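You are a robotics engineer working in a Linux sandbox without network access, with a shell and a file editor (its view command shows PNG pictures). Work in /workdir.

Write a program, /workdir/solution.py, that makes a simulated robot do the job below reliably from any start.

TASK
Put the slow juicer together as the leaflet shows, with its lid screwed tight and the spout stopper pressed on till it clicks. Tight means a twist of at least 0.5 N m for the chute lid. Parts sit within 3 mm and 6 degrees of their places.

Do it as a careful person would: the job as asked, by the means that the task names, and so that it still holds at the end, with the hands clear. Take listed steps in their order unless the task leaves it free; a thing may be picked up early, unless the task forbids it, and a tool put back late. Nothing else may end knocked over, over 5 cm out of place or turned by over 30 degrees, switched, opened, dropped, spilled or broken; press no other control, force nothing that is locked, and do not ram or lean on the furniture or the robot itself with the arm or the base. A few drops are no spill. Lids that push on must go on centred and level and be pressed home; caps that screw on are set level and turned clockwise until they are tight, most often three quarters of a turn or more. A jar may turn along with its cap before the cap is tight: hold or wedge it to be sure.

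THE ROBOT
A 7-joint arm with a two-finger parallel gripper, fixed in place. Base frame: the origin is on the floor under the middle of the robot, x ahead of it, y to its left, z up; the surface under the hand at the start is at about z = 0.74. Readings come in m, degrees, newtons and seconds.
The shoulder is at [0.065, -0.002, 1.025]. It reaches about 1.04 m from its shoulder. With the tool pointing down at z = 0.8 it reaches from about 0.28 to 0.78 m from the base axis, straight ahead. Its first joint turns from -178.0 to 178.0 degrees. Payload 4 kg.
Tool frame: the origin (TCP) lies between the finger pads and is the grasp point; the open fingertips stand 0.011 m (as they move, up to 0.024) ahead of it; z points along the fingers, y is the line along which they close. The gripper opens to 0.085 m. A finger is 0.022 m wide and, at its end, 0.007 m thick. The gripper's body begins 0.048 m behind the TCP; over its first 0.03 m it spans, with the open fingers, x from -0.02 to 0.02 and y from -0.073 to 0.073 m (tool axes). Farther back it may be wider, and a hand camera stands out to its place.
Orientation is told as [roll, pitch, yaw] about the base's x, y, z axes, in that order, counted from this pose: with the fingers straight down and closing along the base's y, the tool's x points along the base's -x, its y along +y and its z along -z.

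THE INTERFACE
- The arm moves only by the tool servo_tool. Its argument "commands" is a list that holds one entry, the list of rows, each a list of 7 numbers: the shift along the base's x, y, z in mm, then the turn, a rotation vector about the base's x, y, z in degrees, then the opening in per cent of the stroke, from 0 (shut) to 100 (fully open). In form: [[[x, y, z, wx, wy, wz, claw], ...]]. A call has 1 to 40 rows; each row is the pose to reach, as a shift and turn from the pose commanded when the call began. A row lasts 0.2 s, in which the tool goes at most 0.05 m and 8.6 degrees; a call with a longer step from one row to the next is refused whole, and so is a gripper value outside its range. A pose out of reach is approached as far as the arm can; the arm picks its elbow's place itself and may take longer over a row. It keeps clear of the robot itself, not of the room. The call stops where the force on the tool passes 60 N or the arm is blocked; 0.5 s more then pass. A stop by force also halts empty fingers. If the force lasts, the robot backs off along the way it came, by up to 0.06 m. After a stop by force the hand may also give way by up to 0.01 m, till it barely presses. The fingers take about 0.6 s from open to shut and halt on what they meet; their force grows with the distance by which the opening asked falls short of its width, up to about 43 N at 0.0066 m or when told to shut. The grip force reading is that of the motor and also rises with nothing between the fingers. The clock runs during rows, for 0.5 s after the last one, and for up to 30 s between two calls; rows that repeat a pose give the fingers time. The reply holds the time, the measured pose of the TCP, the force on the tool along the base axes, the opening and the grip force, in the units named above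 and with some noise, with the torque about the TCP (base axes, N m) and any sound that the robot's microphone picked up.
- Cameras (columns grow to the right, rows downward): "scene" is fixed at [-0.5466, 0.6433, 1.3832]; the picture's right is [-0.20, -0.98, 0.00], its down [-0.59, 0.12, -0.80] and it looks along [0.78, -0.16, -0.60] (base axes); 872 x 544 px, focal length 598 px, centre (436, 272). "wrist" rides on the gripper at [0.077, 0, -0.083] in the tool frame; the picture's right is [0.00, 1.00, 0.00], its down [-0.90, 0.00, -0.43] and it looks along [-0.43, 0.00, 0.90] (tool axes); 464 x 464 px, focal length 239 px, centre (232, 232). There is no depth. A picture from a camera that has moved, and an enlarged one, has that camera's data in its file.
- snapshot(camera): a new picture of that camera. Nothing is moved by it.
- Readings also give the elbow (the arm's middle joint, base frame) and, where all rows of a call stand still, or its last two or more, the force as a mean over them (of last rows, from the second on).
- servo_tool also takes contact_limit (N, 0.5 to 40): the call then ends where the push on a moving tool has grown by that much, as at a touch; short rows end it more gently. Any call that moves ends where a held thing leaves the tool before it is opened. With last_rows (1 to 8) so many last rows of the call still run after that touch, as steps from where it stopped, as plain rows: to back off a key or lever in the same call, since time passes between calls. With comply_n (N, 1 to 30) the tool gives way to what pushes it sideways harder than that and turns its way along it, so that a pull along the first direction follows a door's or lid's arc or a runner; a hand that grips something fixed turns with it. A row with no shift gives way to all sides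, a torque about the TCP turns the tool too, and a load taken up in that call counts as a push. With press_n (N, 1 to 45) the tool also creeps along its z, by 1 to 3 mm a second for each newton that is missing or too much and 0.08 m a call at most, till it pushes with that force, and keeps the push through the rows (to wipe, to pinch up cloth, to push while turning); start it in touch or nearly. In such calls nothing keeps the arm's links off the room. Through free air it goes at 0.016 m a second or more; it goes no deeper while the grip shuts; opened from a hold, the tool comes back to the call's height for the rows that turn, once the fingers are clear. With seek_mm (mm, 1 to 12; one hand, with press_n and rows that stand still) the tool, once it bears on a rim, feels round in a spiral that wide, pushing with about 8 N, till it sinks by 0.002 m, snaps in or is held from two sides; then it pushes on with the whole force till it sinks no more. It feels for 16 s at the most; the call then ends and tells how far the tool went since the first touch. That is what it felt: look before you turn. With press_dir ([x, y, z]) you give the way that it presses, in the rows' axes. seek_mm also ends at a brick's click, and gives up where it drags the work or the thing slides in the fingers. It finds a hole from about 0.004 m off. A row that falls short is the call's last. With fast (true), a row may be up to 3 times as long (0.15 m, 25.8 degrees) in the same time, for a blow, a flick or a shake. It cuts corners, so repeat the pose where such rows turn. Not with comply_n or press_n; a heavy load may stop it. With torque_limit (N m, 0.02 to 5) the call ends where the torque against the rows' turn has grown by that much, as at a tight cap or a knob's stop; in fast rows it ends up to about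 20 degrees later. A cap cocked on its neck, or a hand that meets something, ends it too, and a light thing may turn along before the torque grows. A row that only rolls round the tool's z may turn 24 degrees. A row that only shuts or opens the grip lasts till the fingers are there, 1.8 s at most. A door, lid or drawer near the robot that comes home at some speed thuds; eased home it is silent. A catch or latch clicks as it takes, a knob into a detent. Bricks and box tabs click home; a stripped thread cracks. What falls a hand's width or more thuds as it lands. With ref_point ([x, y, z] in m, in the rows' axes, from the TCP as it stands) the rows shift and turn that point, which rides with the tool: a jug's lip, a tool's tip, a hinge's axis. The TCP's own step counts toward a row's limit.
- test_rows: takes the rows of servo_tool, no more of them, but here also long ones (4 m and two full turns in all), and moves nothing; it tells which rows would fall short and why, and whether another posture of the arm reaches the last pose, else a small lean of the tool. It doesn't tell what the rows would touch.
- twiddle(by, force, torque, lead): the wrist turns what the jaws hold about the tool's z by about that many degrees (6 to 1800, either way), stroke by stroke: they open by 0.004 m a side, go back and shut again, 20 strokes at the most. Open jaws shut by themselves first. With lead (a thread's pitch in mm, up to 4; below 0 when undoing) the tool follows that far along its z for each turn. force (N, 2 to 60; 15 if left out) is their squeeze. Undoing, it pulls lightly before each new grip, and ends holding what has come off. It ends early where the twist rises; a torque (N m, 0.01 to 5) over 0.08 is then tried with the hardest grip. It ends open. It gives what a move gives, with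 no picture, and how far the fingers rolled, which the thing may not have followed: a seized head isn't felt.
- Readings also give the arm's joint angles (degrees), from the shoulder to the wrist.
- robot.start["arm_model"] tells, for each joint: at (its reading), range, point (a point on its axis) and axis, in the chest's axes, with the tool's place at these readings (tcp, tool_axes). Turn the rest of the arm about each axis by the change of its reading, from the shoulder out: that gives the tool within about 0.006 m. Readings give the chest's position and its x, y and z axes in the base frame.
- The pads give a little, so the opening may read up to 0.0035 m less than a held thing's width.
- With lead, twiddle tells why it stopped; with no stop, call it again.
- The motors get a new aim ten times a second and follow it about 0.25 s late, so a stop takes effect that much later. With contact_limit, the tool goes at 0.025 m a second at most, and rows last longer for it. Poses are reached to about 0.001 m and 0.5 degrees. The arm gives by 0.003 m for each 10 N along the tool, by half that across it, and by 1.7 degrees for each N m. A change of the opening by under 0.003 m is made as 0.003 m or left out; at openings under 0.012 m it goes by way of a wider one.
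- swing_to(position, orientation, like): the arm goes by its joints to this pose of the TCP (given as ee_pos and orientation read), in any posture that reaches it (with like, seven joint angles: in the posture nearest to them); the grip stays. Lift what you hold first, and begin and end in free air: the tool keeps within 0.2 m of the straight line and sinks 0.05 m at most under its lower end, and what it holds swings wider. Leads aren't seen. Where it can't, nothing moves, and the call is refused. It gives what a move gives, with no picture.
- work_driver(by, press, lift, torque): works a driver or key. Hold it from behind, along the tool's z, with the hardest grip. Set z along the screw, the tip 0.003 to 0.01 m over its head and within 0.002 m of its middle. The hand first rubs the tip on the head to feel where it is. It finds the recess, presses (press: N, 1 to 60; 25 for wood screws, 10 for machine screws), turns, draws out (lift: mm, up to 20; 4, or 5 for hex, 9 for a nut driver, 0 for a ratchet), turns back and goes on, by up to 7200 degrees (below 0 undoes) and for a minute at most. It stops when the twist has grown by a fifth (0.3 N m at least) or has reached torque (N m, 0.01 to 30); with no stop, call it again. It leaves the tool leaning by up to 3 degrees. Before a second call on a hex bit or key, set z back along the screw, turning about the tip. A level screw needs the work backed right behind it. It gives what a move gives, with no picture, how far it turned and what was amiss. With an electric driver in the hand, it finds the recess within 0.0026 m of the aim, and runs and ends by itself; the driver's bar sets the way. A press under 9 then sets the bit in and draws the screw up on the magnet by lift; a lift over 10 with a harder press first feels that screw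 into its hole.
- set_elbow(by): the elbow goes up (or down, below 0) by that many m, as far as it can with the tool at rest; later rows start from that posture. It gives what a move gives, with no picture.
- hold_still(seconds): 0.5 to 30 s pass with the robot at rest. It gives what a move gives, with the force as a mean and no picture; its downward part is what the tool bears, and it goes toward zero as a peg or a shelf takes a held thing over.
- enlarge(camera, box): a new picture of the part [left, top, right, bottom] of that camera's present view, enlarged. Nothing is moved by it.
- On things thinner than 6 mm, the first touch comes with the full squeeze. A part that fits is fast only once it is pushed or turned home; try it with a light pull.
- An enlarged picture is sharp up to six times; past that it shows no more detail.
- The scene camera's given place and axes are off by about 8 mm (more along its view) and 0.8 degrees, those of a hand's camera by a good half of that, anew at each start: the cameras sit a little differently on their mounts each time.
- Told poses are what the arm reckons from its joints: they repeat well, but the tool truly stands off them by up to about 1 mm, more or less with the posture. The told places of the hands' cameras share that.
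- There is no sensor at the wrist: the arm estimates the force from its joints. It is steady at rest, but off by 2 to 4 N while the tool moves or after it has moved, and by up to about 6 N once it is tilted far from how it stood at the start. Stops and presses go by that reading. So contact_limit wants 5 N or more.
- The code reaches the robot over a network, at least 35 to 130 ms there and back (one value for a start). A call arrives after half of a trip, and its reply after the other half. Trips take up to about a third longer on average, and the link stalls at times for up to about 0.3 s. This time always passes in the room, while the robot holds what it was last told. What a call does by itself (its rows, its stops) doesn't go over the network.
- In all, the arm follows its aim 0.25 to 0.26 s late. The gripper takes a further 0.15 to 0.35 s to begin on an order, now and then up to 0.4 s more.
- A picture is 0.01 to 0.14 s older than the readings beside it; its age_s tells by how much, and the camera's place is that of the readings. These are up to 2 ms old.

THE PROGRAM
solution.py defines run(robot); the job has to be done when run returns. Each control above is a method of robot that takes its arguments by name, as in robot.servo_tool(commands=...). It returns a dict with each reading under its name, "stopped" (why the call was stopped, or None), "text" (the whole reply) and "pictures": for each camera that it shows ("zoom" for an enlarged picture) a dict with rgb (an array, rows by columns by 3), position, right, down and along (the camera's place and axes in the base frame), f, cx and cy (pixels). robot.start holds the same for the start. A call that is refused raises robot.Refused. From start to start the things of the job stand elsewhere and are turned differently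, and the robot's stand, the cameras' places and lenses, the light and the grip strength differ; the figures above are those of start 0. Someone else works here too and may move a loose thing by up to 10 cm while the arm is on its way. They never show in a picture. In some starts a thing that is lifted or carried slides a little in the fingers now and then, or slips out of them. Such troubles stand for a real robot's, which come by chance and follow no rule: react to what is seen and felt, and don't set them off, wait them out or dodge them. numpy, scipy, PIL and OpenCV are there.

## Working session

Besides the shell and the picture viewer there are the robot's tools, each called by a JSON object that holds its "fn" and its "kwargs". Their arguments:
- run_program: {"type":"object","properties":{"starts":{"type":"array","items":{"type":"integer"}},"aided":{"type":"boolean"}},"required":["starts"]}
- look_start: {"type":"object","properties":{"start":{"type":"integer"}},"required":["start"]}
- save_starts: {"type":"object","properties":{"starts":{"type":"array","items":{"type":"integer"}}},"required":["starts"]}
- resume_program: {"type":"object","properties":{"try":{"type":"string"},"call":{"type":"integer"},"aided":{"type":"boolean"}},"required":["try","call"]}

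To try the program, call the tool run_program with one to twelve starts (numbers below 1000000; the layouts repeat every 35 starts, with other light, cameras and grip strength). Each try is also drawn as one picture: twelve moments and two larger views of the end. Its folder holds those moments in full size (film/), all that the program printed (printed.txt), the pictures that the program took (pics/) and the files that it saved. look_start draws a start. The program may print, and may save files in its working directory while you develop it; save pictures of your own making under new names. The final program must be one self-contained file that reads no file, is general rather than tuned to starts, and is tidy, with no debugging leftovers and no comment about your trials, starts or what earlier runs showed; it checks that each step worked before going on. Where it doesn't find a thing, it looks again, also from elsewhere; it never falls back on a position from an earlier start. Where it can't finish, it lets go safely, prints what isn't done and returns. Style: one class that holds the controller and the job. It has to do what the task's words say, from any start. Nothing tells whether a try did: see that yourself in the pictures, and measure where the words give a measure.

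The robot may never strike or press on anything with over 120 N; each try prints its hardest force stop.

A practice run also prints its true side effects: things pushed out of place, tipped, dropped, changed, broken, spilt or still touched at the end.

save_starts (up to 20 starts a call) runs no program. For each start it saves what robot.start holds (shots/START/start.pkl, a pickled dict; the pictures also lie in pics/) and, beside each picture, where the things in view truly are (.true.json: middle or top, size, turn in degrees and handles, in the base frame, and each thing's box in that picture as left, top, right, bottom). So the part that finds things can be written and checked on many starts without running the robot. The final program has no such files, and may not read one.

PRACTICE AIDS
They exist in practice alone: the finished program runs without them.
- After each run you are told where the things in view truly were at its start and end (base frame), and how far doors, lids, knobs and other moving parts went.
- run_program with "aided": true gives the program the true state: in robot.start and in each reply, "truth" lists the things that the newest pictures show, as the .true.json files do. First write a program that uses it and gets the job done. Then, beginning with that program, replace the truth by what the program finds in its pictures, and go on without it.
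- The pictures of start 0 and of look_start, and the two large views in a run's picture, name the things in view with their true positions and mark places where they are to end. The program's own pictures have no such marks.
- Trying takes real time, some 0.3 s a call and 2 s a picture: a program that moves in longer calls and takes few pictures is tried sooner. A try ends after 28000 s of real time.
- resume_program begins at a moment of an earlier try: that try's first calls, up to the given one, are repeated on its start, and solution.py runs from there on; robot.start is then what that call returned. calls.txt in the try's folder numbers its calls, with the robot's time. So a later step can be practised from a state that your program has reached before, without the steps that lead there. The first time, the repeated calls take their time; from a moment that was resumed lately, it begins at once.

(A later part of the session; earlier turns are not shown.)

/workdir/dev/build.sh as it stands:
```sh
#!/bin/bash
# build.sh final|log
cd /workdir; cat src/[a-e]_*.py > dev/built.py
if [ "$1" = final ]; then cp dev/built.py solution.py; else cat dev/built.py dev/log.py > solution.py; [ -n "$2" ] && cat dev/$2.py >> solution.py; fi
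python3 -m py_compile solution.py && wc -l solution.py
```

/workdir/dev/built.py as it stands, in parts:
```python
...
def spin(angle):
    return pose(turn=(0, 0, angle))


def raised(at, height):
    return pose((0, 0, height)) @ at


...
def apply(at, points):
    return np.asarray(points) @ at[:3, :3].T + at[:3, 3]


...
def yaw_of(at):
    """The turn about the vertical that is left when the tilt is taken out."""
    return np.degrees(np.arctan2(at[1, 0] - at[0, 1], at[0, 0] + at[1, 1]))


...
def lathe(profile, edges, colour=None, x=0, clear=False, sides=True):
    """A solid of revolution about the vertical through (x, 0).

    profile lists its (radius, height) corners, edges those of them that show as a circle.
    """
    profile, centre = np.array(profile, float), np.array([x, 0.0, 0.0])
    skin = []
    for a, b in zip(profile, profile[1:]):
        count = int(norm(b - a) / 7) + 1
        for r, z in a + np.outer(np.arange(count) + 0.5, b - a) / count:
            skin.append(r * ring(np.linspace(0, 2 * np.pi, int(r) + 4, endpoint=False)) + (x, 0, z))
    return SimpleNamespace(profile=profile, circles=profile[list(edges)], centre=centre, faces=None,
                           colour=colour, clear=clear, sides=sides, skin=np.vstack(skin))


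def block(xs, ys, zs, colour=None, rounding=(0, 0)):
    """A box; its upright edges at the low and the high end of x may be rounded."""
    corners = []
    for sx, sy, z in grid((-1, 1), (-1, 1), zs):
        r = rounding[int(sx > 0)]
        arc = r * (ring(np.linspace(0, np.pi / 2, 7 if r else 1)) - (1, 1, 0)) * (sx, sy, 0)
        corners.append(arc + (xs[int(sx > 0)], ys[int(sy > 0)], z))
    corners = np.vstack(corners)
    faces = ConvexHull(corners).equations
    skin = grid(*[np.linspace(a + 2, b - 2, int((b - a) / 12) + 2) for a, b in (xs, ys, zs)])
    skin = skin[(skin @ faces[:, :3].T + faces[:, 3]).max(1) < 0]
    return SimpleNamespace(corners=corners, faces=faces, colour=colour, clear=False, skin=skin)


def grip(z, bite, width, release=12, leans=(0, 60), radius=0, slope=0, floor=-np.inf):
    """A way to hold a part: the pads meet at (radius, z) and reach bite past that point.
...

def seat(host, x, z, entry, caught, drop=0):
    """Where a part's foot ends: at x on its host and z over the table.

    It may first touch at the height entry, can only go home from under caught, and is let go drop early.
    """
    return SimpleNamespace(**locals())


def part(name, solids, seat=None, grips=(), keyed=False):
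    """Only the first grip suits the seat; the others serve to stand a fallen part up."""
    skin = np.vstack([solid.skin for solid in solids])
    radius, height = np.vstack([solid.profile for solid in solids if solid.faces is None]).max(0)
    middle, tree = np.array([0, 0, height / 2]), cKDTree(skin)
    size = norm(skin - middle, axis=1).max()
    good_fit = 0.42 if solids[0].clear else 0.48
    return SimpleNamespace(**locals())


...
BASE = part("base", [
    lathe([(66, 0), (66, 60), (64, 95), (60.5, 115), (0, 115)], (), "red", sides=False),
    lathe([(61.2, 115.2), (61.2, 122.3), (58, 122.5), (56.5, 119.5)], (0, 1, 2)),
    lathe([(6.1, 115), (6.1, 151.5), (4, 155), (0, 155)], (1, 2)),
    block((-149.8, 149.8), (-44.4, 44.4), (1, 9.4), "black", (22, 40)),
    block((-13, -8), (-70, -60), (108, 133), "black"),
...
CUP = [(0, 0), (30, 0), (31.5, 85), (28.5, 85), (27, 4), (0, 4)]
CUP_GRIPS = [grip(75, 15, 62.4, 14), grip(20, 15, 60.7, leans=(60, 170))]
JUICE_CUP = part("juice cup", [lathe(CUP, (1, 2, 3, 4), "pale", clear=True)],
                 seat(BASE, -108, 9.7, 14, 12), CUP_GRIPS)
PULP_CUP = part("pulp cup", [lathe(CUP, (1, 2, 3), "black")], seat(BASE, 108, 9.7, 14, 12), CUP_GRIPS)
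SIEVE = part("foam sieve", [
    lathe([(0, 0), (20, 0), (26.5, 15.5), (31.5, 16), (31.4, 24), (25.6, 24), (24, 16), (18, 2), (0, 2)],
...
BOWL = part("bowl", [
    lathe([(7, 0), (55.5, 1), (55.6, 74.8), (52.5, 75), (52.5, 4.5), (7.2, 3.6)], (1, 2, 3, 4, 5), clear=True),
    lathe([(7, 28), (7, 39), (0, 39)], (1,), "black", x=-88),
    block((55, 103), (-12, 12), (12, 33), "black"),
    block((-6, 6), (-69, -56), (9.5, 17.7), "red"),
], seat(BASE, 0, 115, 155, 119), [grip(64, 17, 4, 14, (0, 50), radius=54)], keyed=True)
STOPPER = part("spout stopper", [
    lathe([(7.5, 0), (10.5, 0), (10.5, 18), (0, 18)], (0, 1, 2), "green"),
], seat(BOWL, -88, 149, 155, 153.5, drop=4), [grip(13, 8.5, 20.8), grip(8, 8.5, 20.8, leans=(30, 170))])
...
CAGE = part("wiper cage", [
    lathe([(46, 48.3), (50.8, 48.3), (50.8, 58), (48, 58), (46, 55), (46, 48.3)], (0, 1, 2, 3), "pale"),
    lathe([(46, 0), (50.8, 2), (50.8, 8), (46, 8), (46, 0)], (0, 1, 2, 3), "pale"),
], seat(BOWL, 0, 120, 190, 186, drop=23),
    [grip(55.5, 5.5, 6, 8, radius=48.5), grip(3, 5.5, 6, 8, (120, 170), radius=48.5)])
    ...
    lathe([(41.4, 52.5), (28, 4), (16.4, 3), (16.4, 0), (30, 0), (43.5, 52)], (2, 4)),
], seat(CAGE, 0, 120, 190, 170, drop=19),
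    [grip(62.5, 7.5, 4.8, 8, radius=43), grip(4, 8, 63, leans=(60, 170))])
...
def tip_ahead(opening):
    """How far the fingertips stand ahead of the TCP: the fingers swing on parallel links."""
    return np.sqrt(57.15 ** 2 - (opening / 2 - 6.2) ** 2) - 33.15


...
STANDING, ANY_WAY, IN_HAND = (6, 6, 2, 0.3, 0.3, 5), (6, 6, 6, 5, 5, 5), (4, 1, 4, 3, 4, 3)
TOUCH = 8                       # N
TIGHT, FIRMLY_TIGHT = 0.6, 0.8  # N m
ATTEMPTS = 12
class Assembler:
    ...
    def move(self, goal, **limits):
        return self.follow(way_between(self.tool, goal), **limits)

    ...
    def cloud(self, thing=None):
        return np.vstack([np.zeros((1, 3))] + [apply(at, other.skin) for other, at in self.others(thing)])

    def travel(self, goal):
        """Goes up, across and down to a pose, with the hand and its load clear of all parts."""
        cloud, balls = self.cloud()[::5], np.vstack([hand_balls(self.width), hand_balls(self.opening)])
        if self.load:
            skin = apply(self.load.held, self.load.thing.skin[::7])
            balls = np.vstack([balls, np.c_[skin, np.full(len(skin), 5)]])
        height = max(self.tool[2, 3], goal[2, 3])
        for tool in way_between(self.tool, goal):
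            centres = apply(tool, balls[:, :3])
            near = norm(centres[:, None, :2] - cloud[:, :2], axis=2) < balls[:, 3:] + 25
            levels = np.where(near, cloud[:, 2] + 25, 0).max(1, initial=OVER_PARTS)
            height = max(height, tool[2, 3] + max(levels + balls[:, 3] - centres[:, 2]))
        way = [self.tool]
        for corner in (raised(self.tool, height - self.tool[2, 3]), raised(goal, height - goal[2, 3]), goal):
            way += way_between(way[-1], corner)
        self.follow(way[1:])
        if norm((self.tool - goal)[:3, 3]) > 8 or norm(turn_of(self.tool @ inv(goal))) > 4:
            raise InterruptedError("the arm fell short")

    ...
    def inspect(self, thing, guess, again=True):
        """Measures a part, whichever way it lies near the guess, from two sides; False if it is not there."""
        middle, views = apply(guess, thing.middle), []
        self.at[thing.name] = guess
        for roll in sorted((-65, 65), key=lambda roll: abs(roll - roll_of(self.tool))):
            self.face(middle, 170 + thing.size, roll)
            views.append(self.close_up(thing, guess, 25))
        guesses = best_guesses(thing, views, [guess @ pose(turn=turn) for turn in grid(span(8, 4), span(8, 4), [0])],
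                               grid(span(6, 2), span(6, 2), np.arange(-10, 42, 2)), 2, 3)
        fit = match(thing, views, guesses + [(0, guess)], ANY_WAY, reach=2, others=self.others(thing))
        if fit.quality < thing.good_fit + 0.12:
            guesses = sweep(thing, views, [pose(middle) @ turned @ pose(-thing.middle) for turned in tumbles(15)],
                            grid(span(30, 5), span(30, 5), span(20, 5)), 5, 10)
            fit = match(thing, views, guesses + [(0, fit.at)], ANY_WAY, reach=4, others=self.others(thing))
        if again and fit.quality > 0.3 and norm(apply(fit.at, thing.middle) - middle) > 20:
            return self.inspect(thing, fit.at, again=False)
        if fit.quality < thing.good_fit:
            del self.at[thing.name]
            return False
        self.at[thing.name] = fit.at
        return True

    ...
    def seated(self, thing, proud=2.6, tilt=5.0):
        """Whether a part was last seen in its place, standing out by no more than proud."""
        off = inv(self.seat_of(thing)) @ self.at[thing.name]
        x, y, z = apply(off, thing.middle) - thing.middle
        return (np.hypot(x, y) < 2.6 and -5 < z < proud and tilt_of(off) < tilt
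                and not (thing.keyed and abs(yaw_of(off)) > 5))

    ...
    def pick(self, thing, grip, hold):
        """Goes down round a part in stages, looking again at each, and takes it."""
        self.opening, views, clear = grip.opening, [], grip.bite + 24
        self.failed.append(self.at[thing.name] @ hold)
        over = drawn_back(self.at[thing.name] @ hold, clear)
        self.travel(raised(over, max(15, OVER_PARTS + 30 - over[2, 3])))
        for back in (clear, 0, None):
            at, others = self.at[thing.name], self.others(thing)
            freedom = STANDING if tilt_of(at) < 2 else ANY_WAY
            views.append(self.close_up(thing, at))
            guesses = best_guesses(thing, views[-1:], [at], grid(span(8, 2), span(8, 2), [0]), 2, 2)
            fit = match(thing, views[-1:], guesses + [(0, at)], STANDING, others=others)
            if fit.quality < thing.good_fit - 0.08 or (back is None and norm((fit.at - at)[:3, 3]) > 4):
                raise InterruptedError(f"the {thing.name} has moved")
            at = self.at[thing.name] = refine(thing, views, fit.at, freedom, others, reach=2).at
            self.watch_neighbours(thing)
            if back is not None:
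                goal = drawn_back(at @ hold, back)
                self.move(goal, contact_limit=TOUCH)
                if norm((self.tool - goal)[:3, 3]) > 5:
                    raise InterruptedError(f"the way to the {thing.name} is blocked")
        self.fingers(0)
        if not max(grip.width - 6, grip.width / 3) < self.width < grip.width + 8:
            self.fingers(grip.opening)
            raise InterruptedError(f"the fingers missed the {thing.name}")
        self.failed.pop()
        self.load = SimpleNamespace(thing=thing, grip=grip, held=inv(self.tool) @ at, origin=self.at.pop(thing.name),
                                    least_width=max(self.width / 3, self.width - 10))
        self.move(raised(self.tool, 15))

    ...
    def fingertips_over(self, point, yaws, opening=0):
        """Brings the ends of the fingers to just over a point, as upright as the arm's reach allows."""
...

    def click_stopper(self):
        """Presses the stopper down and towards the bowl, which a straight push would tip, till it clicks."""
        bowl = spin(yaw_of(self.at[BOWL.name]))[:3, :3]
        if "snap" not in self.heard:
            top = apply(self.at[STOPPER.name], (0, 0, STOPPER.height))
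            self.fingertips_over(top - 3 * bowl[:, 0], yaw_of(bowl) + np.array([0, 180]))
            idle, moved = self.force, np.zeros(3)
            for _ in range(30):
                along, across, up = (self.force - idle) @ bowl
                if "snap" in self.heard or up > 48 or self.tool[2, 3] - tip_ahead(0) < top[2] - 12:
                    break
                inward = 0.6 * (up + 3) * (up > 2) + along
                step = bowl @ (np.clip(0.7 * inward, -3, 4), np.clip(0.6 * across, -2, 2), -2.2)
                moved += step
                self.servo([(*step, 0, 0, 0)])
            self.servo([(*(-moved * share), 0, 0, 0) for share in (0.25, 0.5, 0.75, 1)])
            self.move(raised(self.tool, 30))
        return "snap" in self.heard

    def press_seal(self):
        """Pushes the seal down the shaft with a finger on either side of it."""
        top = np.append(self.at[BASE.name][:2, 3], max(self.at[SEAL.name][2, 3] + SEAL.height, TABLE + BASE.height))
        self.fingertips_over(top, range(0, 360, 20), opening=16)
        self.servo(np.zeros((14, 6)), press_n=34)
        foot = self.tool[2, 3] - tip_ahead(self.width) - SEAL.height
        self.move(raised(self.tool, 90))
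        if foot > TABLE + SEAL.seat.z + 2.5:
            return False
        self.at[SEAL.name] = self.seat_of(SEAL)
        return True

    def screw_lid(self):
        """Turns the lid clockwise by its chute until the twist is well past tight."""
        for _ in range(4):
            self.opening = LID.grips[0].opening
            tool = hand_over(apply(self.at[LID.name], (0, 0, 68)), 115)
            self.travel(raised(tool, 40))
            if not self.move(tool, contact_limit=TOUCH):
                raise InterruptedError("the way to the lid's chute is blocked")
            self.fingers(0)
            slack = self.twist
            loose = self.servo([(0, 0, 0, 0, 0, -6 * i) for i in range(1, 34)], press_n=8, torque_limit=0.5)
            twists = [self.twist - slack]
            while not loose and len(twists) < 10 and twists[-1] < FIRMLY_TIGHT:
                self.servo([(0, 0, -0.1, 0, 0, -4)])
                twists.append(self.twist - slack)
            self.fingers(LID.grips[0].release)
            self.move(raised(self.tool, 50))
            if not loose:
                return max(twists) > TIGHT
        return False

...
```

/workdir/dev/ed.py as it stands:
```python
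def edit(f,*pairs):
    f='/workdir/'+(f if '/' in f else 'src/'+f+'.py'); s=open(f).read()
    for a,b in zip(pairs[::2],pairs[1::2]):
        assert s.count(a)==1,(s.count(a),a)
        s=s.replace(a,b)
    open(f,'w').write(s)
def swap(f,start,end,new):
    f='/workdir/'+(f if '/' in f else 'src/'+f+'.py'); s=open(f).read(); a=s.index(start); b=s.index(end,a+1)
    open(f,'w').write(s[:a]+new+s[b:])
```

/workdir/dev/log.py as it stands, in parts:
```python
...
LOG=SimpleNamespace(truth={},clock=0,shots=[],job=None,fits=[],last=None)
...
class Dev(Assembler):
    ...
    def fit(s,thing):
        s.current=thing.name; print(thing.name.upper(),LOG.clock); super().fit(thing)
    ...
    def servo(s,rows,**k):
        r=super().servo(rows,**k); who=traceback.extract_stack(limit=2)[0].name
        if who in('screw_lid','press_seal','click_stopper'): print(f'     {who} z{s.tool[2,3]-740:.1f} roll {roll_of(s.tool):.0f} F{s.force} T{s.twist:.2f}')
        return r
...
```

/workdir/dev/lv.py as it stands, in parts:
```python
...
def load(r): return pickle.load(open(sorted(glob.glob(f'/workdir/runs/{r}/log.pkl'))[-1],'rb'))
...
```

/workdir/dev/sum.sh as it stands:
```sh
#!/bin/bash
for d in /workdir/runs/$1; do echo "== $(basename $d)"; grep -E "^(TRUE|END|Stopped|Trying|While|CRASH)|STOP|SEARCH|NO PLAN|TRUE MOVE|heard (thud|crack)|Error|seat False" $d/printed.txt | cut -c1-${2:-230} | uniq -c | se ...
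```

```bash
cd /workdir && PYTHONPATH=dev python3 - <<'E'
from ed import *
edit('b_parts',
'count = int(norm(b - a) / 7) + 1','count = int(norm(b - a) / 4) + 1',
'np.linspace(0, 2 * np.pi, int(r) + 4, endpoint=False)','np.linspace(0, 2 * np.pi, int(1.4 * r) + 4, endpoint=False)',
'int((b - a) / 12) + 2','int((b - a) / 8) + 2',
'def seat(host, x, z, entry, caught, drop=0):','def seat(host, x, z, entry, caught, drop=0, play=5.0):',
'''"""Where a part's foot ends: at x on its host and z over the table.''','''"""Where a part's foot ends: within play of x on its host, and z over the table.''',
'seat(BASE, -108, 9.7, 14, 12)','seat(BASE, -108, 9.7, 14, 12, play=2.2)',
'''PULP_CUP = part("pulp cup", [lathe(CUP, (1, 2, 3), "black")], seat(BASE, 108, 9.7, 14, 12), CUP_GRIPS)''',
'''PULP_CUP = part("pulp cup", [lathe(CUP, (1, 2, 3), "black")],
                seat(BASE, 108, 9.7, 14, 12, play=2.2), CUP_GRIPS)''',
'seat(CAGE, 0, 120, 190, 170, drop=19)','seat(BASE, 0, 120, 190, 170, drop=19)')
edit('e_job',
'self.cloud()[::5]','self.cloud()[::11]','self.load.thing.skin[::7]','self.load.thing.skin[::13]',
'np.hypot(x, y) < 2.6 and','np.hypot(x, y) < thing.seat.play and',
'self.width < grip.width + 8','self.width < grip.width + 5',
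'TIGHT, FIRMLY_TIGHT = 0.6, 0.8  # N m','TIGHT, FIRMLY_TIGHT = 0.55, 0.68  # N m',
'TOUCH = 8                       # N','TOUCH = 8                         # N',
'''            twists = [self.twist - slack]
            while not loose and len(twists) < 10 and twists[-1] < FIRMLY_TIGHT:
                self.servo([(0, 0, -0.1, 0, 0, -4)])
                twists.append(self.twist - slack)
''','''            twists = [0, self.twist]
            while not loose and len(twists) < 11 and sorted(twists)[-2] < FIRMLY_TIGHT:
                self.servo([(0, 0, -0.1, 0, 0, -4)])
                twists.append(self.twist)
''','            slack = self.twist\n','','return max(twists) > TIGHT','return sorted(twists)[-2] > TIGHT',
'if fit.quality < thing.good_fit + 0.12:','if fit.quality < thing.sure_fit:')
edit('b_parts','    good_fit = 0.42 if solids[0].clear else 0.48\n','    good_fit, sure_fit = (0.40, 0.46) if solids[0].clear else (0.48, 0.60)\n')
swap('e_job','    def click_stopper','    def press_seal','''    def click_stopper(self):
        """Presses the stopper with one finger till it clicks; the other keeps the bowl from tipping."""
        bowl = spin(yaw_of(self.at[BOWL.name]))[:3, :3]
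        if "snap" not in self.heard:
            top = apply(self.at[STOPPER.name], (0, 0, STOPPER.height))
            self.fingertips_over(top + 9 * bowl[:, 0], yaw_of(bowl) + np.array([90, -90]), opening=21)
            idle, moved = self.force, np.zeros(3)
            for _ in range(32):
                along, across, up = (self.force - idle) @ bowl
                sunk = top[2] + tip_ahead(self.width) - self.tool[2, 3]
                if "snap" in self.heard or norm(self.force) > 52 or sunk > 7 or norm(moved[:2]) > 25:
                    break
                inward = np.clip(0.7 * (max(11, 0.42 * (up + 3)) + along), -3, 4)
                step = bowl @ (inward, np.clip(0.6 * across, -2, 2), -2.2 if max(-along, up) > 8 else 0)
                moved += step
                self.servo([(*step, 0, 0, 0)])
            self.servo([(*(-moved * share), 0, 0, 0) for share in (0.25, 0.5, 0.75, 1)])
            self.move(raised(self.tool, 30))
        return "snap" in self.heard

''')
edit('dev/log.py',"F{s.force} T{s.twist:.2f}')","F{s.force} T{s.twist:.2f}',[LOG.truth[k]['tilt'] for k in('juicer bowl','spout stopper','juicer base') if k in LOG.truth])")
E
dev/build.sh log
```

```text
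1262 solution.py
```

{"fn": "run_program", "kwargs": {"starts": [0,1,2,3,4,5,6,9], "aided": true}}

```text
start 0: the program ran to its end; ended at 699 s after 514 calls; force stops 0; side effects: none; picture: runs/026_start0/film.png
truly, at the start (base frame, m): juicer base middle [0.235, 0.514, 0.817], turned 27.0 degrees; juice cup middle [-0.053, 0.732, 0.786], turned -44.0 degrees; pulp cup middle [-0.122, 0.664, 0.786], turned -44.0 degrees; foam sieve middle [-0.009, 0.545, 0.756], turned -44.0 degrees; juicer bowl middle [0.075, 0.751, 0.781], turned -44.0 degrees; shaft seal middle [-0.068, 0.602, 0.75], turned -44.0 degrees; wiper cage middle [0.523, 0.226, 0.773], turned -61.0 degrees; strainer basket middle [0.403, 0.319, 0.777], turned -61.0 degrees; pressing auger middle [0.375, 0.218, 0.774], turned -61.0 degrees; feed hopper middle [0.053, 0.618, 0.764], turned -44.0 degrees; fruit pusher middle [0.432, 0.153, 0.792], turned -61.0 degrees; spout stopper middle [-0.033, 0.649, 0.753], turned -44.0 degrees; chute lid middle [0.526, 0.375, 0.784], turned -61.0 degrees
truly, at the end (base frame, m): juicer base middle [0.236, 0.514, 0.817], turned 27.0 degrees; juice cup middle [0.139, 0.467, 0.792], turned -86.0 degrees; pulp cup middle [0.331, 0.566, 0.792], turned -97.0 degrees; foam sieve middle [0.139, 0.468, 0.831], turned -70.0 degrees; juicer bowl middle [0.237, 0.511, 0.893], turned 25.0 degrees; wiper cage middle [0.237, 0.517, 0.889], turned 11.0 degrees; strainer basket middle [0.236, 0.517, 0.893], turned -5.0 degrees; pressing auger middle [0.235, 0.516, 0.902], turned -34.0 degrees; feed hopper middle [0.235, 0.517, 1.006], turned -57.0 degrees; fruit pusher middle [0.235, 0.517, 0.994], turned -13.0 degrees; spout stopper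 middle [0.156, 0.48, 0.898], turned -97.0 degrees; chute lid middle [0.236, 0.517, 0.96], turned -168.0 degrees

start 1: the program ran to its end; ended at 559 s after 386 calls; force stops 0; side effects: none; picture: runs/026_start1/film.png
truly, at the start (base frame, m): juicer base middle [0.406, 0.508, 0.817], turned 36.0 degrees; juice cup middle [0.103, 0.703, 0.786], turned -42.0 degrees; pulp cup middle [0.036, 0.633, 0.786], turned -42.0 degrees; foam sieve middle [0.154, 0.518, 0.756], turned -42.0 degrees; juicer bowl middle [0.231, 0.727, 0.781], turned -42.0 degrees; shaft seal middle [0.093, 0.573, 0.75], turned -42.0 degrees; wiper cage middle [0.69, 0.181, 0.773], turned -44.0 degrees; strainer basket middle [0.548, 0.235, 0.777], turned -44.0 degrees; pressing auger middle [0.551, 0.131, 0.774], turned -44.0 degrees; feed hopper middle [0.213, 0.594, 0.764], turned -42.0 degrees; fruit pusher middle [0.625, 0.085, 0.792], turned -44.0 degrees; spout stopper middle [0.126, 0.621, 0.753], turned -42.0 degrees; chute lid middle [0.65, 0.324, 0.784], turned -44.0 degrees; juicer bowl tray middle [0.172, 0.66, 0.748], turned -42.0 degrees
truly, at the end (base frame, m): juicer base middle [0.406, 0.508, 0.817], turned 36.0 degrees; juice cup middle [0.318, 0.446, 0.792], turned -76.0 degrees; pulp cup middle [0.492, 0.574, 0.792], turned -85.0 degrees; foam sieve middle [0.318, 0.447, 0.831], turned -67.0 degrees; juicer bowl middle [0.408, 0.504, 0.893], turned 34.0 degrees; wiper cage middle [0.406, 0.51, 0.889], turned 10.0 degrees; strainer basket middle [0.406, 0.509, 0.893], turned -1.0 degrees; pressing auger middle [0.405, 0.51, 0.902], turned -8.0 degrees; feed hopper middle [0.406, 0.511, 1.006], turned -65.0 degrees; fruit pusher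 middle [0.406, 0.511, 0.994], turned 3.0 degrees; spout stopper middle [0.332, 0.461, 0.898], turned -107.0 degrees; chute lid middle [0.405, 0.51, 0.96], turned -163.0 degrees

start 2: the program ran to its end; ended at 566 s after 446 calls; force stops 0; side effects: none; picture: runs/026_start2/film.png
truly, at the start (base frame, m): juicer base middle [0.401, 0.494, 0.817], turned -48.0 degrees; juice cup middle [0.041, 0.715, 0.786], turned -36.0 degrees; pulp cup middle [-0.018, 0.638, 0.786], turned -36.0 degrees; foam sieve middle [0.111, 0.536, 0.756], turned -36.0 degrees; juicer bowl middle [0.166, 0.752, 0.781], turned -36.0 degrees; shaft seal middle [0.045, 0.585, 0.75], turned -36.0 degrees; wiper cage middle [0.645, 0.183, 0.773], turned -37.0 degrees; strainer basket middle [0.497, 0.219, 0.777], turned -37.0 degrees; pressing auger middle [0.513, 0.116, 0.774], turned -37.0 degrees; feed hopper middle [0.162, 0.618, 0.764], turned -36.0 degrees; fruit pusher middle [0.592, 0.079, 0.792], turned -37.0 degrees; spout stopper middle [0.073, 0.636, 0.753], turned -36.0 degrees; chute lid middle [0.588, 0.32, 0.784], turned -37.0 degrees
truly, at the end (base frame, m): juicer base middle [0.401, 0.494, 0.817], turned -48.0 degrees; juice cup middle [0.329, 0.575, 0.792], turned -24.0 degrees; pulp cup middle [0.475, 0.415, 0.792], turned -34.0 degrees; foam sieve middle [0.33, 0.575, 0.831], turned -25.0 degrees; juicer bowl middle [0.397, 0.49, 0.893], turned -49.0 degrees; shaft seal middle [0.045, 0.585, 0.75], turned -36.0 degrees; wiper cage middle [0.645, 0.183, 0.773], turned -37.0 degrees; strainer basket middle [0.497, 0.219, 0.777], turned -37.0 degrees; pressing auger middle [0.513, 0.116, 0.774], turned -37.0 degrees; feed hopper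 middle [0.162, 0.618, 0.764], turned -36.0 degrees; fruit pusher middle [0.592, 0.079, 0.792], turned -37.0 degrees; spout stopper middle [0.346, 0.56, 0.899], turned -58.0 degrees; chute lid middle [0.588, 0.32, 0.784], turned -37.0 degrees; juicer leaflet middle [0.635, 0.725, 0.873], turned -57.0 degrees; juicer bowl tray middle [0.114, 0.68, 0.748], turned -36.0 degrees

start 3: the program ran to its end; ended at 573 s after 471 calls; force stops 0; side effects: none; picture: runs/026_start3/film.png
truly, at the start (base frame, m): juicer base middle [0.334, 0.519, 0.817], turned -151.0 degrees; juice cup middle [0.018, 0.749, 0.786], turned -51.0 degrees; pulp cup middle [-0.059, 0.69, 0.786], turned -51.0 degrees; foam sieve middle [0.039, 0.559, 0.756], turned -51.0 degrees; juicer bowl middle [0.147, 0.753, 0.781], turned -51.0 degrees; shaft seal middle [-0.013, 0.623, 0.75], turned -51.0 degrees; wiper cage middle [0.602, 0.227, 0.773], turned -53.0 degrees; strainer basket middle [0.47, 0.303, 0.777], turned -53.0 degrees; pressing auger middle [0.457, 0.199, 0.774], turned -53.0 degrees; feed hopper middle [0.109, 0.624, 0.764], turned -51.0 degrees; fruit pusher middle [0.522, 0.142, 0.792], turned -53.0 degrees; spout stopper middle [0.028, 0.665, 0.753], turned -51.0 degrees; chute lid middle [0.586, 0.374, 0.784], turned -53.0 degrees; juicer tray middle [0.548, 0.274, 0.748], turned -53.0 degrees
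truly, at the end (base frame, m): juicer base middle [0.333, 0.519, 0.817], turned -151.0 degrees; juice cup middle [0.428, 0.569, 0.792], turned -98.0 degrees; pulp cup middle [0.239, 0.466, 0.792], turned -93.0 degrees; foam sieve middle [0.43, 0.568, 0.831], turned -75.0 degrees; juicer bowl middle [0.332, 0.523, 0.893], turned -150.0 degrees; shaft seal middle [-0.013, 0.623, 0.75], turned -51.0 degrees; wiper cage middle [0.602, 0.227, 0.773], turned -53.0 degrees; strainer basket middle [0.47, 0.303, 0.777], turned -53.0 degrees; pressing auger middle [0.457, 0.199, 0.774], turned -53.0 degrees; feed hopper middle [0.109, 0.624, 0.764], turned -51.0 degrees; fruit pusher middle [0.522, 0.142, 0.792], turned -53.0 degrees; spout stopper middle [0.41, 0.56, 0.899], turned 57.0 degrees; chute lid middle [0.586, 0.374, 0.784], turned -53.0 degrees; juicer leaflet middle [0.61, 0.718, 0.873], turned -31.0 degrees; juicer tray middle [0.548, 0.274, 0.748], turned -53.0 degrees; juicer bowl tray middle [0.079, 0.696, 0.748], turned -51.0 degrees

start 4: the program ran to its end; ended at 555 s after 381 calls; force stops 0; side effects: none; picture: runs/026_start4/film.png
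truly, at the start (base frame, m): juicer base middle [0.382, 0.454, 0.817], turned 21.0 degrees; juice cup middle [0.073, 0.753, 0.786], turned -41.0 degrees; pulp cup middle [0.007, 0.682, 0.786], turned -41.0 degrees; foam sieve middle [0.126, 0.569, 0.756], turned -41.0 degrees; juicer bowl middle [0.2, 0.779, 0.781], turned -41.0 degrees; shaft seal middle [0.064, 0.623, 0.75], turned -41.0 degrees; wiper cage middle [0.666, 0.226, 0.773], turned -52.0 degrees; strainer basket middle [0.532, 0.299, 0.777], turned -52.0 degrees; pressing auger middle [0.522, 0.195, 0.774], turned -52.0 degrees; feed hopper middle [0.184, 0.646, 0.764], turned -41.0 degrees; fruit pusher middle [0.589, 0.139, 0.792], turned -52.0 degrees; spout stopper middle [0.097, 0.672, 0.753], turned -41.0 degrees; chute lid middle [0.646, 0.373, 0.784], turned -52.0 degrees; juicer tray middle [0.611, 0.272, 0.748], turned -52.0 degrees
truly, at the end (base frame, m): juicer base middle [0.382, 0.454, 0.817], turned 21.0 degrees; juice cup middle [0.28, 0.417, 0.792], turned -84.0 degrees; pulp cup middle [0.483, 0.495, 0.792], turned -82.0 degrees; foam sieve middle [0.281, 0.418, 0.831], turned -85.0 degrees; juicer bowl middle [0.384, 0.45, 0.893], turned 19.0 degrees; wiper cage middle [0.383, 0.457, 0.889], turned 8.0 degrees; strainer basket middle [0.383, 0.457, 0.893], turned -4.0 degrees; pressing auger middle [0.382, 0.455, 0.902], turned -21.0 degrees; feed hopper middle [0.383, 0.457, 1.006], turned -60.0 degrees; fruit pusher middle [0.383, 0.457, 0.994], turned -20.0 degrees; spout stopper middle [0.3, 0.427, 0.898], turned -112.0 degrees; chute lid middle [0.383, 0.457, 0.96], turned -162.0 degrees

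start 5: the program ran to its end; ended at 581 s after 396 calls; force stops 0; side effects: none; picture: runs/026_start5/film.png
truly, at the start (base frame, m): juicer base middle [0.37, 0.408, 0.817], turned -113.0 degrees; juice cup middle [0.096, 0.689, 0.786], turned -46.0 degrees; pulp cup middle [0.025, 0.623, 0.786], turned -46.0 degrees; foam sieve middle [0.133, 0.5, 0.756], turned -46.0 degrees; juicer bowl middle [0.225, 0.703, 0.781], turned -46.0 degrees; shaft seal middle [0.077, 0.56, 0.75], turned -46.0 degrees; wiper cage middle [0.652, 0.155, 0.773], turned -57.0 degrees; strainer basket middle [0.525, 0.239, 0.777], turned -57.0 degrees; pressing auger middle [0.505, 0.136, 0.774], turned -57.0 degrees; feed hopper middle [0.198, 0.572, 0.764], turned -46.0 degrees; fruit pusher middle [0.566, 0.075, 0.792], turned -57.0 degrees; spout stopper middle [0.113, 0.605, 0.753], turned -46.0 degrees; chute lid middle [0.644, 0.303, 0.784], turned -57.0 degrees; juicer tray middle [0.601, 0.205, 0.748], turned -57.0 degrees
truly, at the end (base frame, m): juicer base middle [0.37, 0.407, 0.817], turned -113.0 degrees; juice cup middle [0.413, 0.507, 0.792], turned -79.0 degrees; pulp cup middle [0.33, 0.307, 0.792], turned -99.0 degrees; foam sieve middle [0.413, 0.508, 0.831], turned -90.0 degrees; juicer bowl middle [0.365, 0.41, 0.893], turned -115.0 degrees; wiper cage middle [0.371, 0.405, 0.889], turned -51.0 degrees; strainer basket middle [0.371, 0.406, 0.893], turned -72.0 degrees; pressing auger middle [0.371, 0.407, 0.902], turned -30.0 degrees; feed hopper middle [0.371, 0.406, 1.006], turned -71.0 degrees; fruit pusher middle [0.371, 0.406, 0.994], turned -20.0 degrees; spout stopper middle [0.407, 0.486, 0.898], turned -90.0 degrees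; chute lid middle [0.371, 0.406, 0.96], turned -172.0 degrees

start 6: the program ran to its end; ended at 696 s after 453 calls; force stops 0; side effects: none; picture: runs/026_start6/film.png
truly, at the start (base frame, m): juicer base middle [0.449, -0.013, 0.817], turned 176.0 degrees; juice cup middle [0.457, 0.429, 0.786], turned -97.0 degrees; pulp cup middle [0.361, 0.443, 0.786], turned -97.0 degrees; foam sieve middle [0.334, 0.281, 0.756], turned -97.0 degrees; juicer bowl middle [0.549, 0.338, 0.781], turned -97.0 degrees; shaft seal middle [0.344, 0.363, 0.75], turned -97.0 degrees; wiper cage middle [0.463, -0.353, 0.773], turned -101.0 degrees; strainer basket middle [0.431, -0.204, 0.777], turned -101.0 degrees; pressing auger middle [0.345, -0.264, 0.774], turned -101.0 degrees; feed hopper middle [0.43, 0.276, 0.764], turned -97.0 degrees; fruit pusher middle [0.347, -0.35, 0.792], turned -101.0 degrees; spout stopper middle [0.403, 0.363, 0.753], turned -97.0 degrees; chute lid middle [0.561, -0.241, 0.784], turned -101.0 degrees; juicer tray middle [0.462, -0.281, 0.748], turned -101.0 degrees
truly, at the end (base frame, m): juicer base middle [0.449, -0.013, 0.817], turned 176.0 degrees; juice cup middle [0.557, -0.024, 0.792], turned -152.0 degrees; pulp cup middle [0.341, -0.006, 0.792], turned -152.0 degrees; foam sieve middle [0.558, -0.024, 0.831], turned -125.0 degrees; juicer bowl middle [0.45, -0.007, 0.893], turned 174.0 degrees; wiper cage middle [0.449, -0.014, 0.889], turned -96.0 degrees; strainer basket middle [0.45, -0.014, 0.893], turned -25.0 degrees; pressing auger middle [0.449, -0.015, 0.902], turned -66.0 degrees; feed hopper middle [0.448, -0.013, 1.006], turned -122.0 degrees; fruit pusher middle [0.448, -0.013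, 0.994], turned -55.0 degrees; spout stopper middle [0.535, -0.023, 0.898], turned -158.0 degrees; chute lid middle [0.448, -0.014, 0.96], turned 140.0 degrees

start 9: the program ran to its end; ended at 695 s after 453 calls; force stops 0; side effects: none; picture: runs/026_start9/film.png
truly, at the start (base frame, m): juicer base middle [0.354, 0.54, 0.817], turned -116.0 degrees; juice cup middle [0.013, 0.798, 0.786], turned -37.0 degrees; pulp cup middle [-0.047, 0.722, 0.786], turned -37.0 degrees; foam sieve middle [0.081, 0.619, 0.756], turned -37.0 degrees; juicer bowl middle [0.137, 0.834, 0.781], turned -37.0 degrees; shaft seal middle [0.015, 0.668, 0.75], turned -37.0 degrees; wiper cage middle [0.593, 0.272, 0.773], turned -46.0 degrees; strainer basket middle [0.453, 0.332, 0.777], turned -46.0 degrees; pressing auger middle [0.452, 0.227, 0.774], turned -46.0 degrees; feed hopper middle [0.133, 0.7, 0.764], turned -37.0 degrees; fruit pusher middle [0.524, 0.178, 0.792], turned -46.0 degrees; spout stopper middle [0.043, 0.719, 0.753], turned -37.0 degrees; chute lid middle [0.559, 0.416, 0.784], turned -46.0 degrees; juicer tray middle [0.534, 0.312, 0.748], turned -46.0 degrees
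truly, at the end (base frame, m): juicer base middle [0.354, 0.54, 0.817], turned -116.0 degrees; juice cup middle [0.402, 0.638, 0.792], turned -72.0 degrees; pulp cup middle [0.31, 0.443, 0.792], turned -72.0 degrees; foam sieve middle [0.402, 0.638, 0.831], turned -73.0 degrees; juicer bowl middle [0.35, 0.542, 0.893], turned -118.0 degrees; wiper cage middle [0.356, 0.537, 0.889], turned -13.0 degrees; strainer basket middle [0.356, 0.539, 0.893], turned -53.0 degrees; pressing auger middle [0.356, 0.54, 0.902], turned -12.0 degrees; feed hopper middle [0.355, 0.538, 1.006], turned -51.0 degrees; fruit pusher middle [0.355, 0.538, 0.994], turned -2.0 degrees; spout stopper middle [0.396, 0.616, 0.898], turned -40.0 degrees; chute lid middle [0.355, 0.538, 0.96], turned -164.0 degrees
```

```bash
cd /workdir; dev/sum.sh '026_*' 200 12; grep -A26 "^SPOUT" runs/026_start2/printed.txt | cut -c1-150 | tail -18;  grep -m30 click_st runs/026_start2/printed.txt | tail -16; for k in 0 1 3 4 5 6 9; do echo $k; grep -B1 -A1 "heard.*snap" runs/026_start$k/printed.txt; done
```

```text
== 026_start0
SPOUT STOPPER 169.0
TRUE cup 0.3/0/0 cup 1.2/0/0 siev 1.0/0/0 bowl 1.9/0/0 stop 1.7/0/0 seal 1.2/0/0 cage 3.0/0/0 bask 1.5/0/0 auge 0.2/0/0 lid 2.0/0/0 hopp 1.0/0/0 push 0.0/-1/1 | OK
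END 696.7 175 99
== 026_start1
SPOUT STOPPER 176.4
TRUE cup 0.6/0/0 cup 0.9/0/0 siev 1.0/0/0 bowl 0.8/0/0 stop 1.0/0/0 seal 0.4/0/0 cage 1.9/0/0 bask 1.3/0/0 auge 0.4/0/0 lid 0.9/0/0 hopp 1.4/0/0 push 0.0/-1/1 | OK
END 557.6 168 87
== 026_start2
Trying again: the bowl has moved.
SPOUT STOPPER 199.1
Stopped: the spout stopper could not be fitted. Not fitted: spout stopper, shaft seal, wiper cage, strainer basket, auger, chute lid, hopper, pusher
TRUE cup 1.4/0/0 cup 0.3/0/0 siev 1.0/0/0 bowl 0.8/0/0 stop 1.8/1/0 seal 368.6/-116/0 cage 395.0/-116/0 bask 292.1/-116/0 auge 395.1/-128/0 lid 254.9/-176/0 hopp 519.9/-242/0 push 689.5/-202/0 | BAD s
END 565.5 105 76
== 026_start3
SPOUT STOPPER 177.0
Stopped: the spout stopper could not be fitted. Not fitted: spout stopper, shaft seal, wiper cage, strainer basket, auger, chute lid, hopper, pusher
TRUE cup 0.7/0/0 cup 1.2/0/0 siev 2.2/0/0 bowl 1.6/0/0 stop 2.0/1/0 seal 362.7/-116/0 cage 393.8/-116/0 bask 253.8/-116/0 auge 341.2/-128/0 lid 288.4/-176/0 hopp 538.5/-242/0 push 634.7/-202/0 | BAD s
END 572.9 103 68
== 026_start4
   STOP stopped in row 1: the held thing left the tool; the commanded pose is now the measured one 132.0 [280.2 417.5 873.5] [45.2, 34.9, -25.7, 96.5, 18.4, 51.8, -28.5]
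Trying again: the foam sieve slipped.
SPOUT STOPPER 186.2
TRUE cup 0.5/0/0 cup 1.0/0/0 siev 1.4/0/0 bowl 0.9/0/0 stop 1.8/0/0 seal 1.3/0/0 cage 1.3/0/0 bask 2.1/0/0 auge 1.1/0/0 lid 1.3/0/0 hopp 0.0/0/0 push 0.0/0/0 | OK
END 553.3 171 90
== 026_start5
SPOUT STOPPER 175.8
TRUE cup 1.7/0/0 cup 0.4/0/0 siev 1.0/0/0 bowl 1.0/0/0 stop 1.7/0/0 seal 0.8/0/0 cage 2.1/0/0 bask 0.9/0/0 auge 1.1/0/0 lid 1.1/0/0 hopp 0.0/0/0 push 0.0/0/0 | OK
END 578.7 172 91
== 026_start6
SPOUT STOPPER 189.8
TRUE cup 1.5/0/0 cup 1.5/0/0 siev 1.0/0/0 bowl 1.1/0/0 stop 1.8/0/0 seal 0.1/0/0 cage 0.3/0/0 bask 1.5/0/0 auge 0.1/0/0 lid 1.3/0/0 hopp 1.0/0/0 push 0.0/0/0 | OK
END 693.8 173 98
== 026_start9
SPOUT STOPPER 187.6
   TRUE MOVE spout stopper [ 5. -3.  0.] 0 -2.0
TRUE cup 2.1/0/0 cup 1.8/0/0 siev 0.0/0/0 bowl 0.6/0/0 stop 1.6/0/0 seal 0.9/0/0 cage 1.7/0/0 bask 0.2/0/0 auge 0.9/0/0 lid 1.4/0/0 hopp 0.0/0/0 push 0.0/0/1 | OK
END 692.9 173 94
    #48 c163 inspect spout stopper q0.76 s1.0 e[ 0.9  0.1 -0.2] t0/0
  seated spout stopper True [-0.2  0.1  0.8] t0.4 {'proud': 4.5, 'tilt': 12}
     click_stopper z194.9 roll -20 F[-3.6  2.2  0.4] T-0.12 [0, 0, 0]
     click_stopper z196.0 roll -20 F[-4.5  5.2  2. ] T-0.04 [1, 1, 0]
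     click_stopper z197.3 roll -20 F[-4.7  6.8  2.4] T-0.03 [1, 1, 0]
     click_stopper z197.5 roll -20 F[-5.2  5.5  3.3] T-0.10 [1, 1, 0]
     click_stopper z197.1 roll -19 F[-5.4  5.3  3. ] T-0.11 [1, 1, 0]
     click_stopper z196.3 roll -19 F[-5.5  5.2  2.7] T-0.09 [1, 1, 0]
     click_stopper z196.3 roll -19 F[-6.4  5.9  2.9] T-0.06 [2, 3, 0]
     click_stopper z196.3 roll -19 F[-6.9  7.2  4.2] T-0.06 [2, 5, 0]
     click_stopper z195.6 roll -18 F[-7.9  7.5  6.7] T-0.06 [2, 6, 0]
     click_stopper z193.7 roll -18 F[-7.7  8.1  7.7] T-0.08 [1, 1, 0]
     click_stopper z194.0 roll -20 F[ 0.  -1.2 -0.6] T-0.15 [0, 0, 0]
    #49 c181 inspect spout stopper q0.78 s1.0 e[ 0.2 -0.5 -0.8] t0/0
  seated spout stopper True [1.  2.  0.2] t0.4 {'proud': 4.5, 'tilt': 12}
     click_stopper z194.7 roll -20 F[-2.8  2.7  1.4] T0.08 [1, 1, 0]
     click_stopper z196.7 roll -20 F[-5.5  4.9  2.4] T-0.02 [2, 2, 0]
     click_stopper z197.3 roll -20 F[-6.9  4.4  3.2] T-0.13 [2, 2, 0]
     click_stopper z197.9 roll -19 F[-6.3  4.7  5.1] T-0.04 [2, 2, 0]
     click_stopper z197.9 roll -19 F[-7.   4.5  4.3] T-0.10 [2, 2, 0]
     click_stopper z197.4 roll -19 F[-6.6  6.2  4. ] T-0.05 [2, 2, 0]
     click_stopper z195.5 roll -19 F[-8.2  6.2  4.7] T-0.07 [2, 3, 0]
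     click_stopper z194.2 roll -19 F[-9.   6.   5.4] T-0.06 [1, 3, 0]
     click_stopper z192.2 roll -19 F[-9.5  7.7  5.7] T-0.09 [0, 1, 0]
     click_stopper z192.0 roll -19 F[-9.8  7.8  7.5] T-0.08 [0, 1, 0]
     click_stopper z191.9 roll -19 F[-9.4  6.5 10. ] T-0.06 [0, 1, 0]
     click_stopper z191.8 roll -19 F[-9.9  5.7 12.9] T-0.07 [0, 2, 0]
     click_stopper z191.8 roll -19 F[-9.2  6.8 15.3] T-0.06 [0, 2, 0]
     click_stopper z191.7 roll -18 F[-8.5  7.9 18.7] T-0.01 [0, 1, 0]
     click_stopper z191.3 roll -19 F[-10.1   5.2  21.8] T-0.06 [0, 1, 0]
     click_stopper z191.3 roll -18 F[-8.2  8.2 23.6] T0.01 [0, 1, 0]
     click_stopper z191.3 roll -18 F[-9.9  5.4 26.5] T0.00 [0, 1, 0]
     click_stopper z191.2 roll -18 F[-10.1   6.9  28.8] T0.02 [0, 1, 0]
     click_stopper z191.2 roll -18 F[-10.4   8.4  31. ] T0.04 [0, 1, 0]
0
     click_stopper z190.8 roll 41 F[-16.6  -9.2  46.1] T0.24 [0, 5, 0]
   heard snap 384.6
     click_stopper z190.5 roll 41 F[-17.2  -9.6  48.6] T0.26 [0, 4, 0]
1
     click_stopper z191.3 roll 67 F[-18.2 -13.9  48.5] T-0.11 [0, 4, 0]
   heard snap 236.0
     click_stopper z194.9 roll 66 F[ 0.9 -0.3 -0.8] T-0.25 [0, 0, 0]
3
4
     click_stopper z191.5 roll 53 F[-14.4  -8.2  34.8] T0.18 [0, 3, 0]
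   heard snap 239.9
     click_stopper z190.8 roll 53 F[-14.   -5.1  36.8] T0.33 [0, 2, 0]
5
     click_stopper z191.7 roll -77 F[ 5.7 13.9 35.3] T0.13 [0, 1, 0]
   heard snap 259.7
     click_stopper z195.6 roll -77 F[-1.2  1.4  0.3] T-0.14 [0, 0, 0]
6
     click_stopper z191.4 roll 88 F[17.1 -1.  40.5] T-0.10 [0, 0, 0]
   heard snap 358.5
     click_stopper z195.5 roll 88 F[0.5 1.1 0.8] T-0.24 [0, 0, 0]
9
     click_stopper z189.0 roll -87 F[ 7.2 12.  20.5] T0.13 [0, 6, 0]
   heard snap 354.9
     click_stopper z188.2 roll -87 F[ 5.5  8.2 22.5] T0.13 [0, 3, 0]
```

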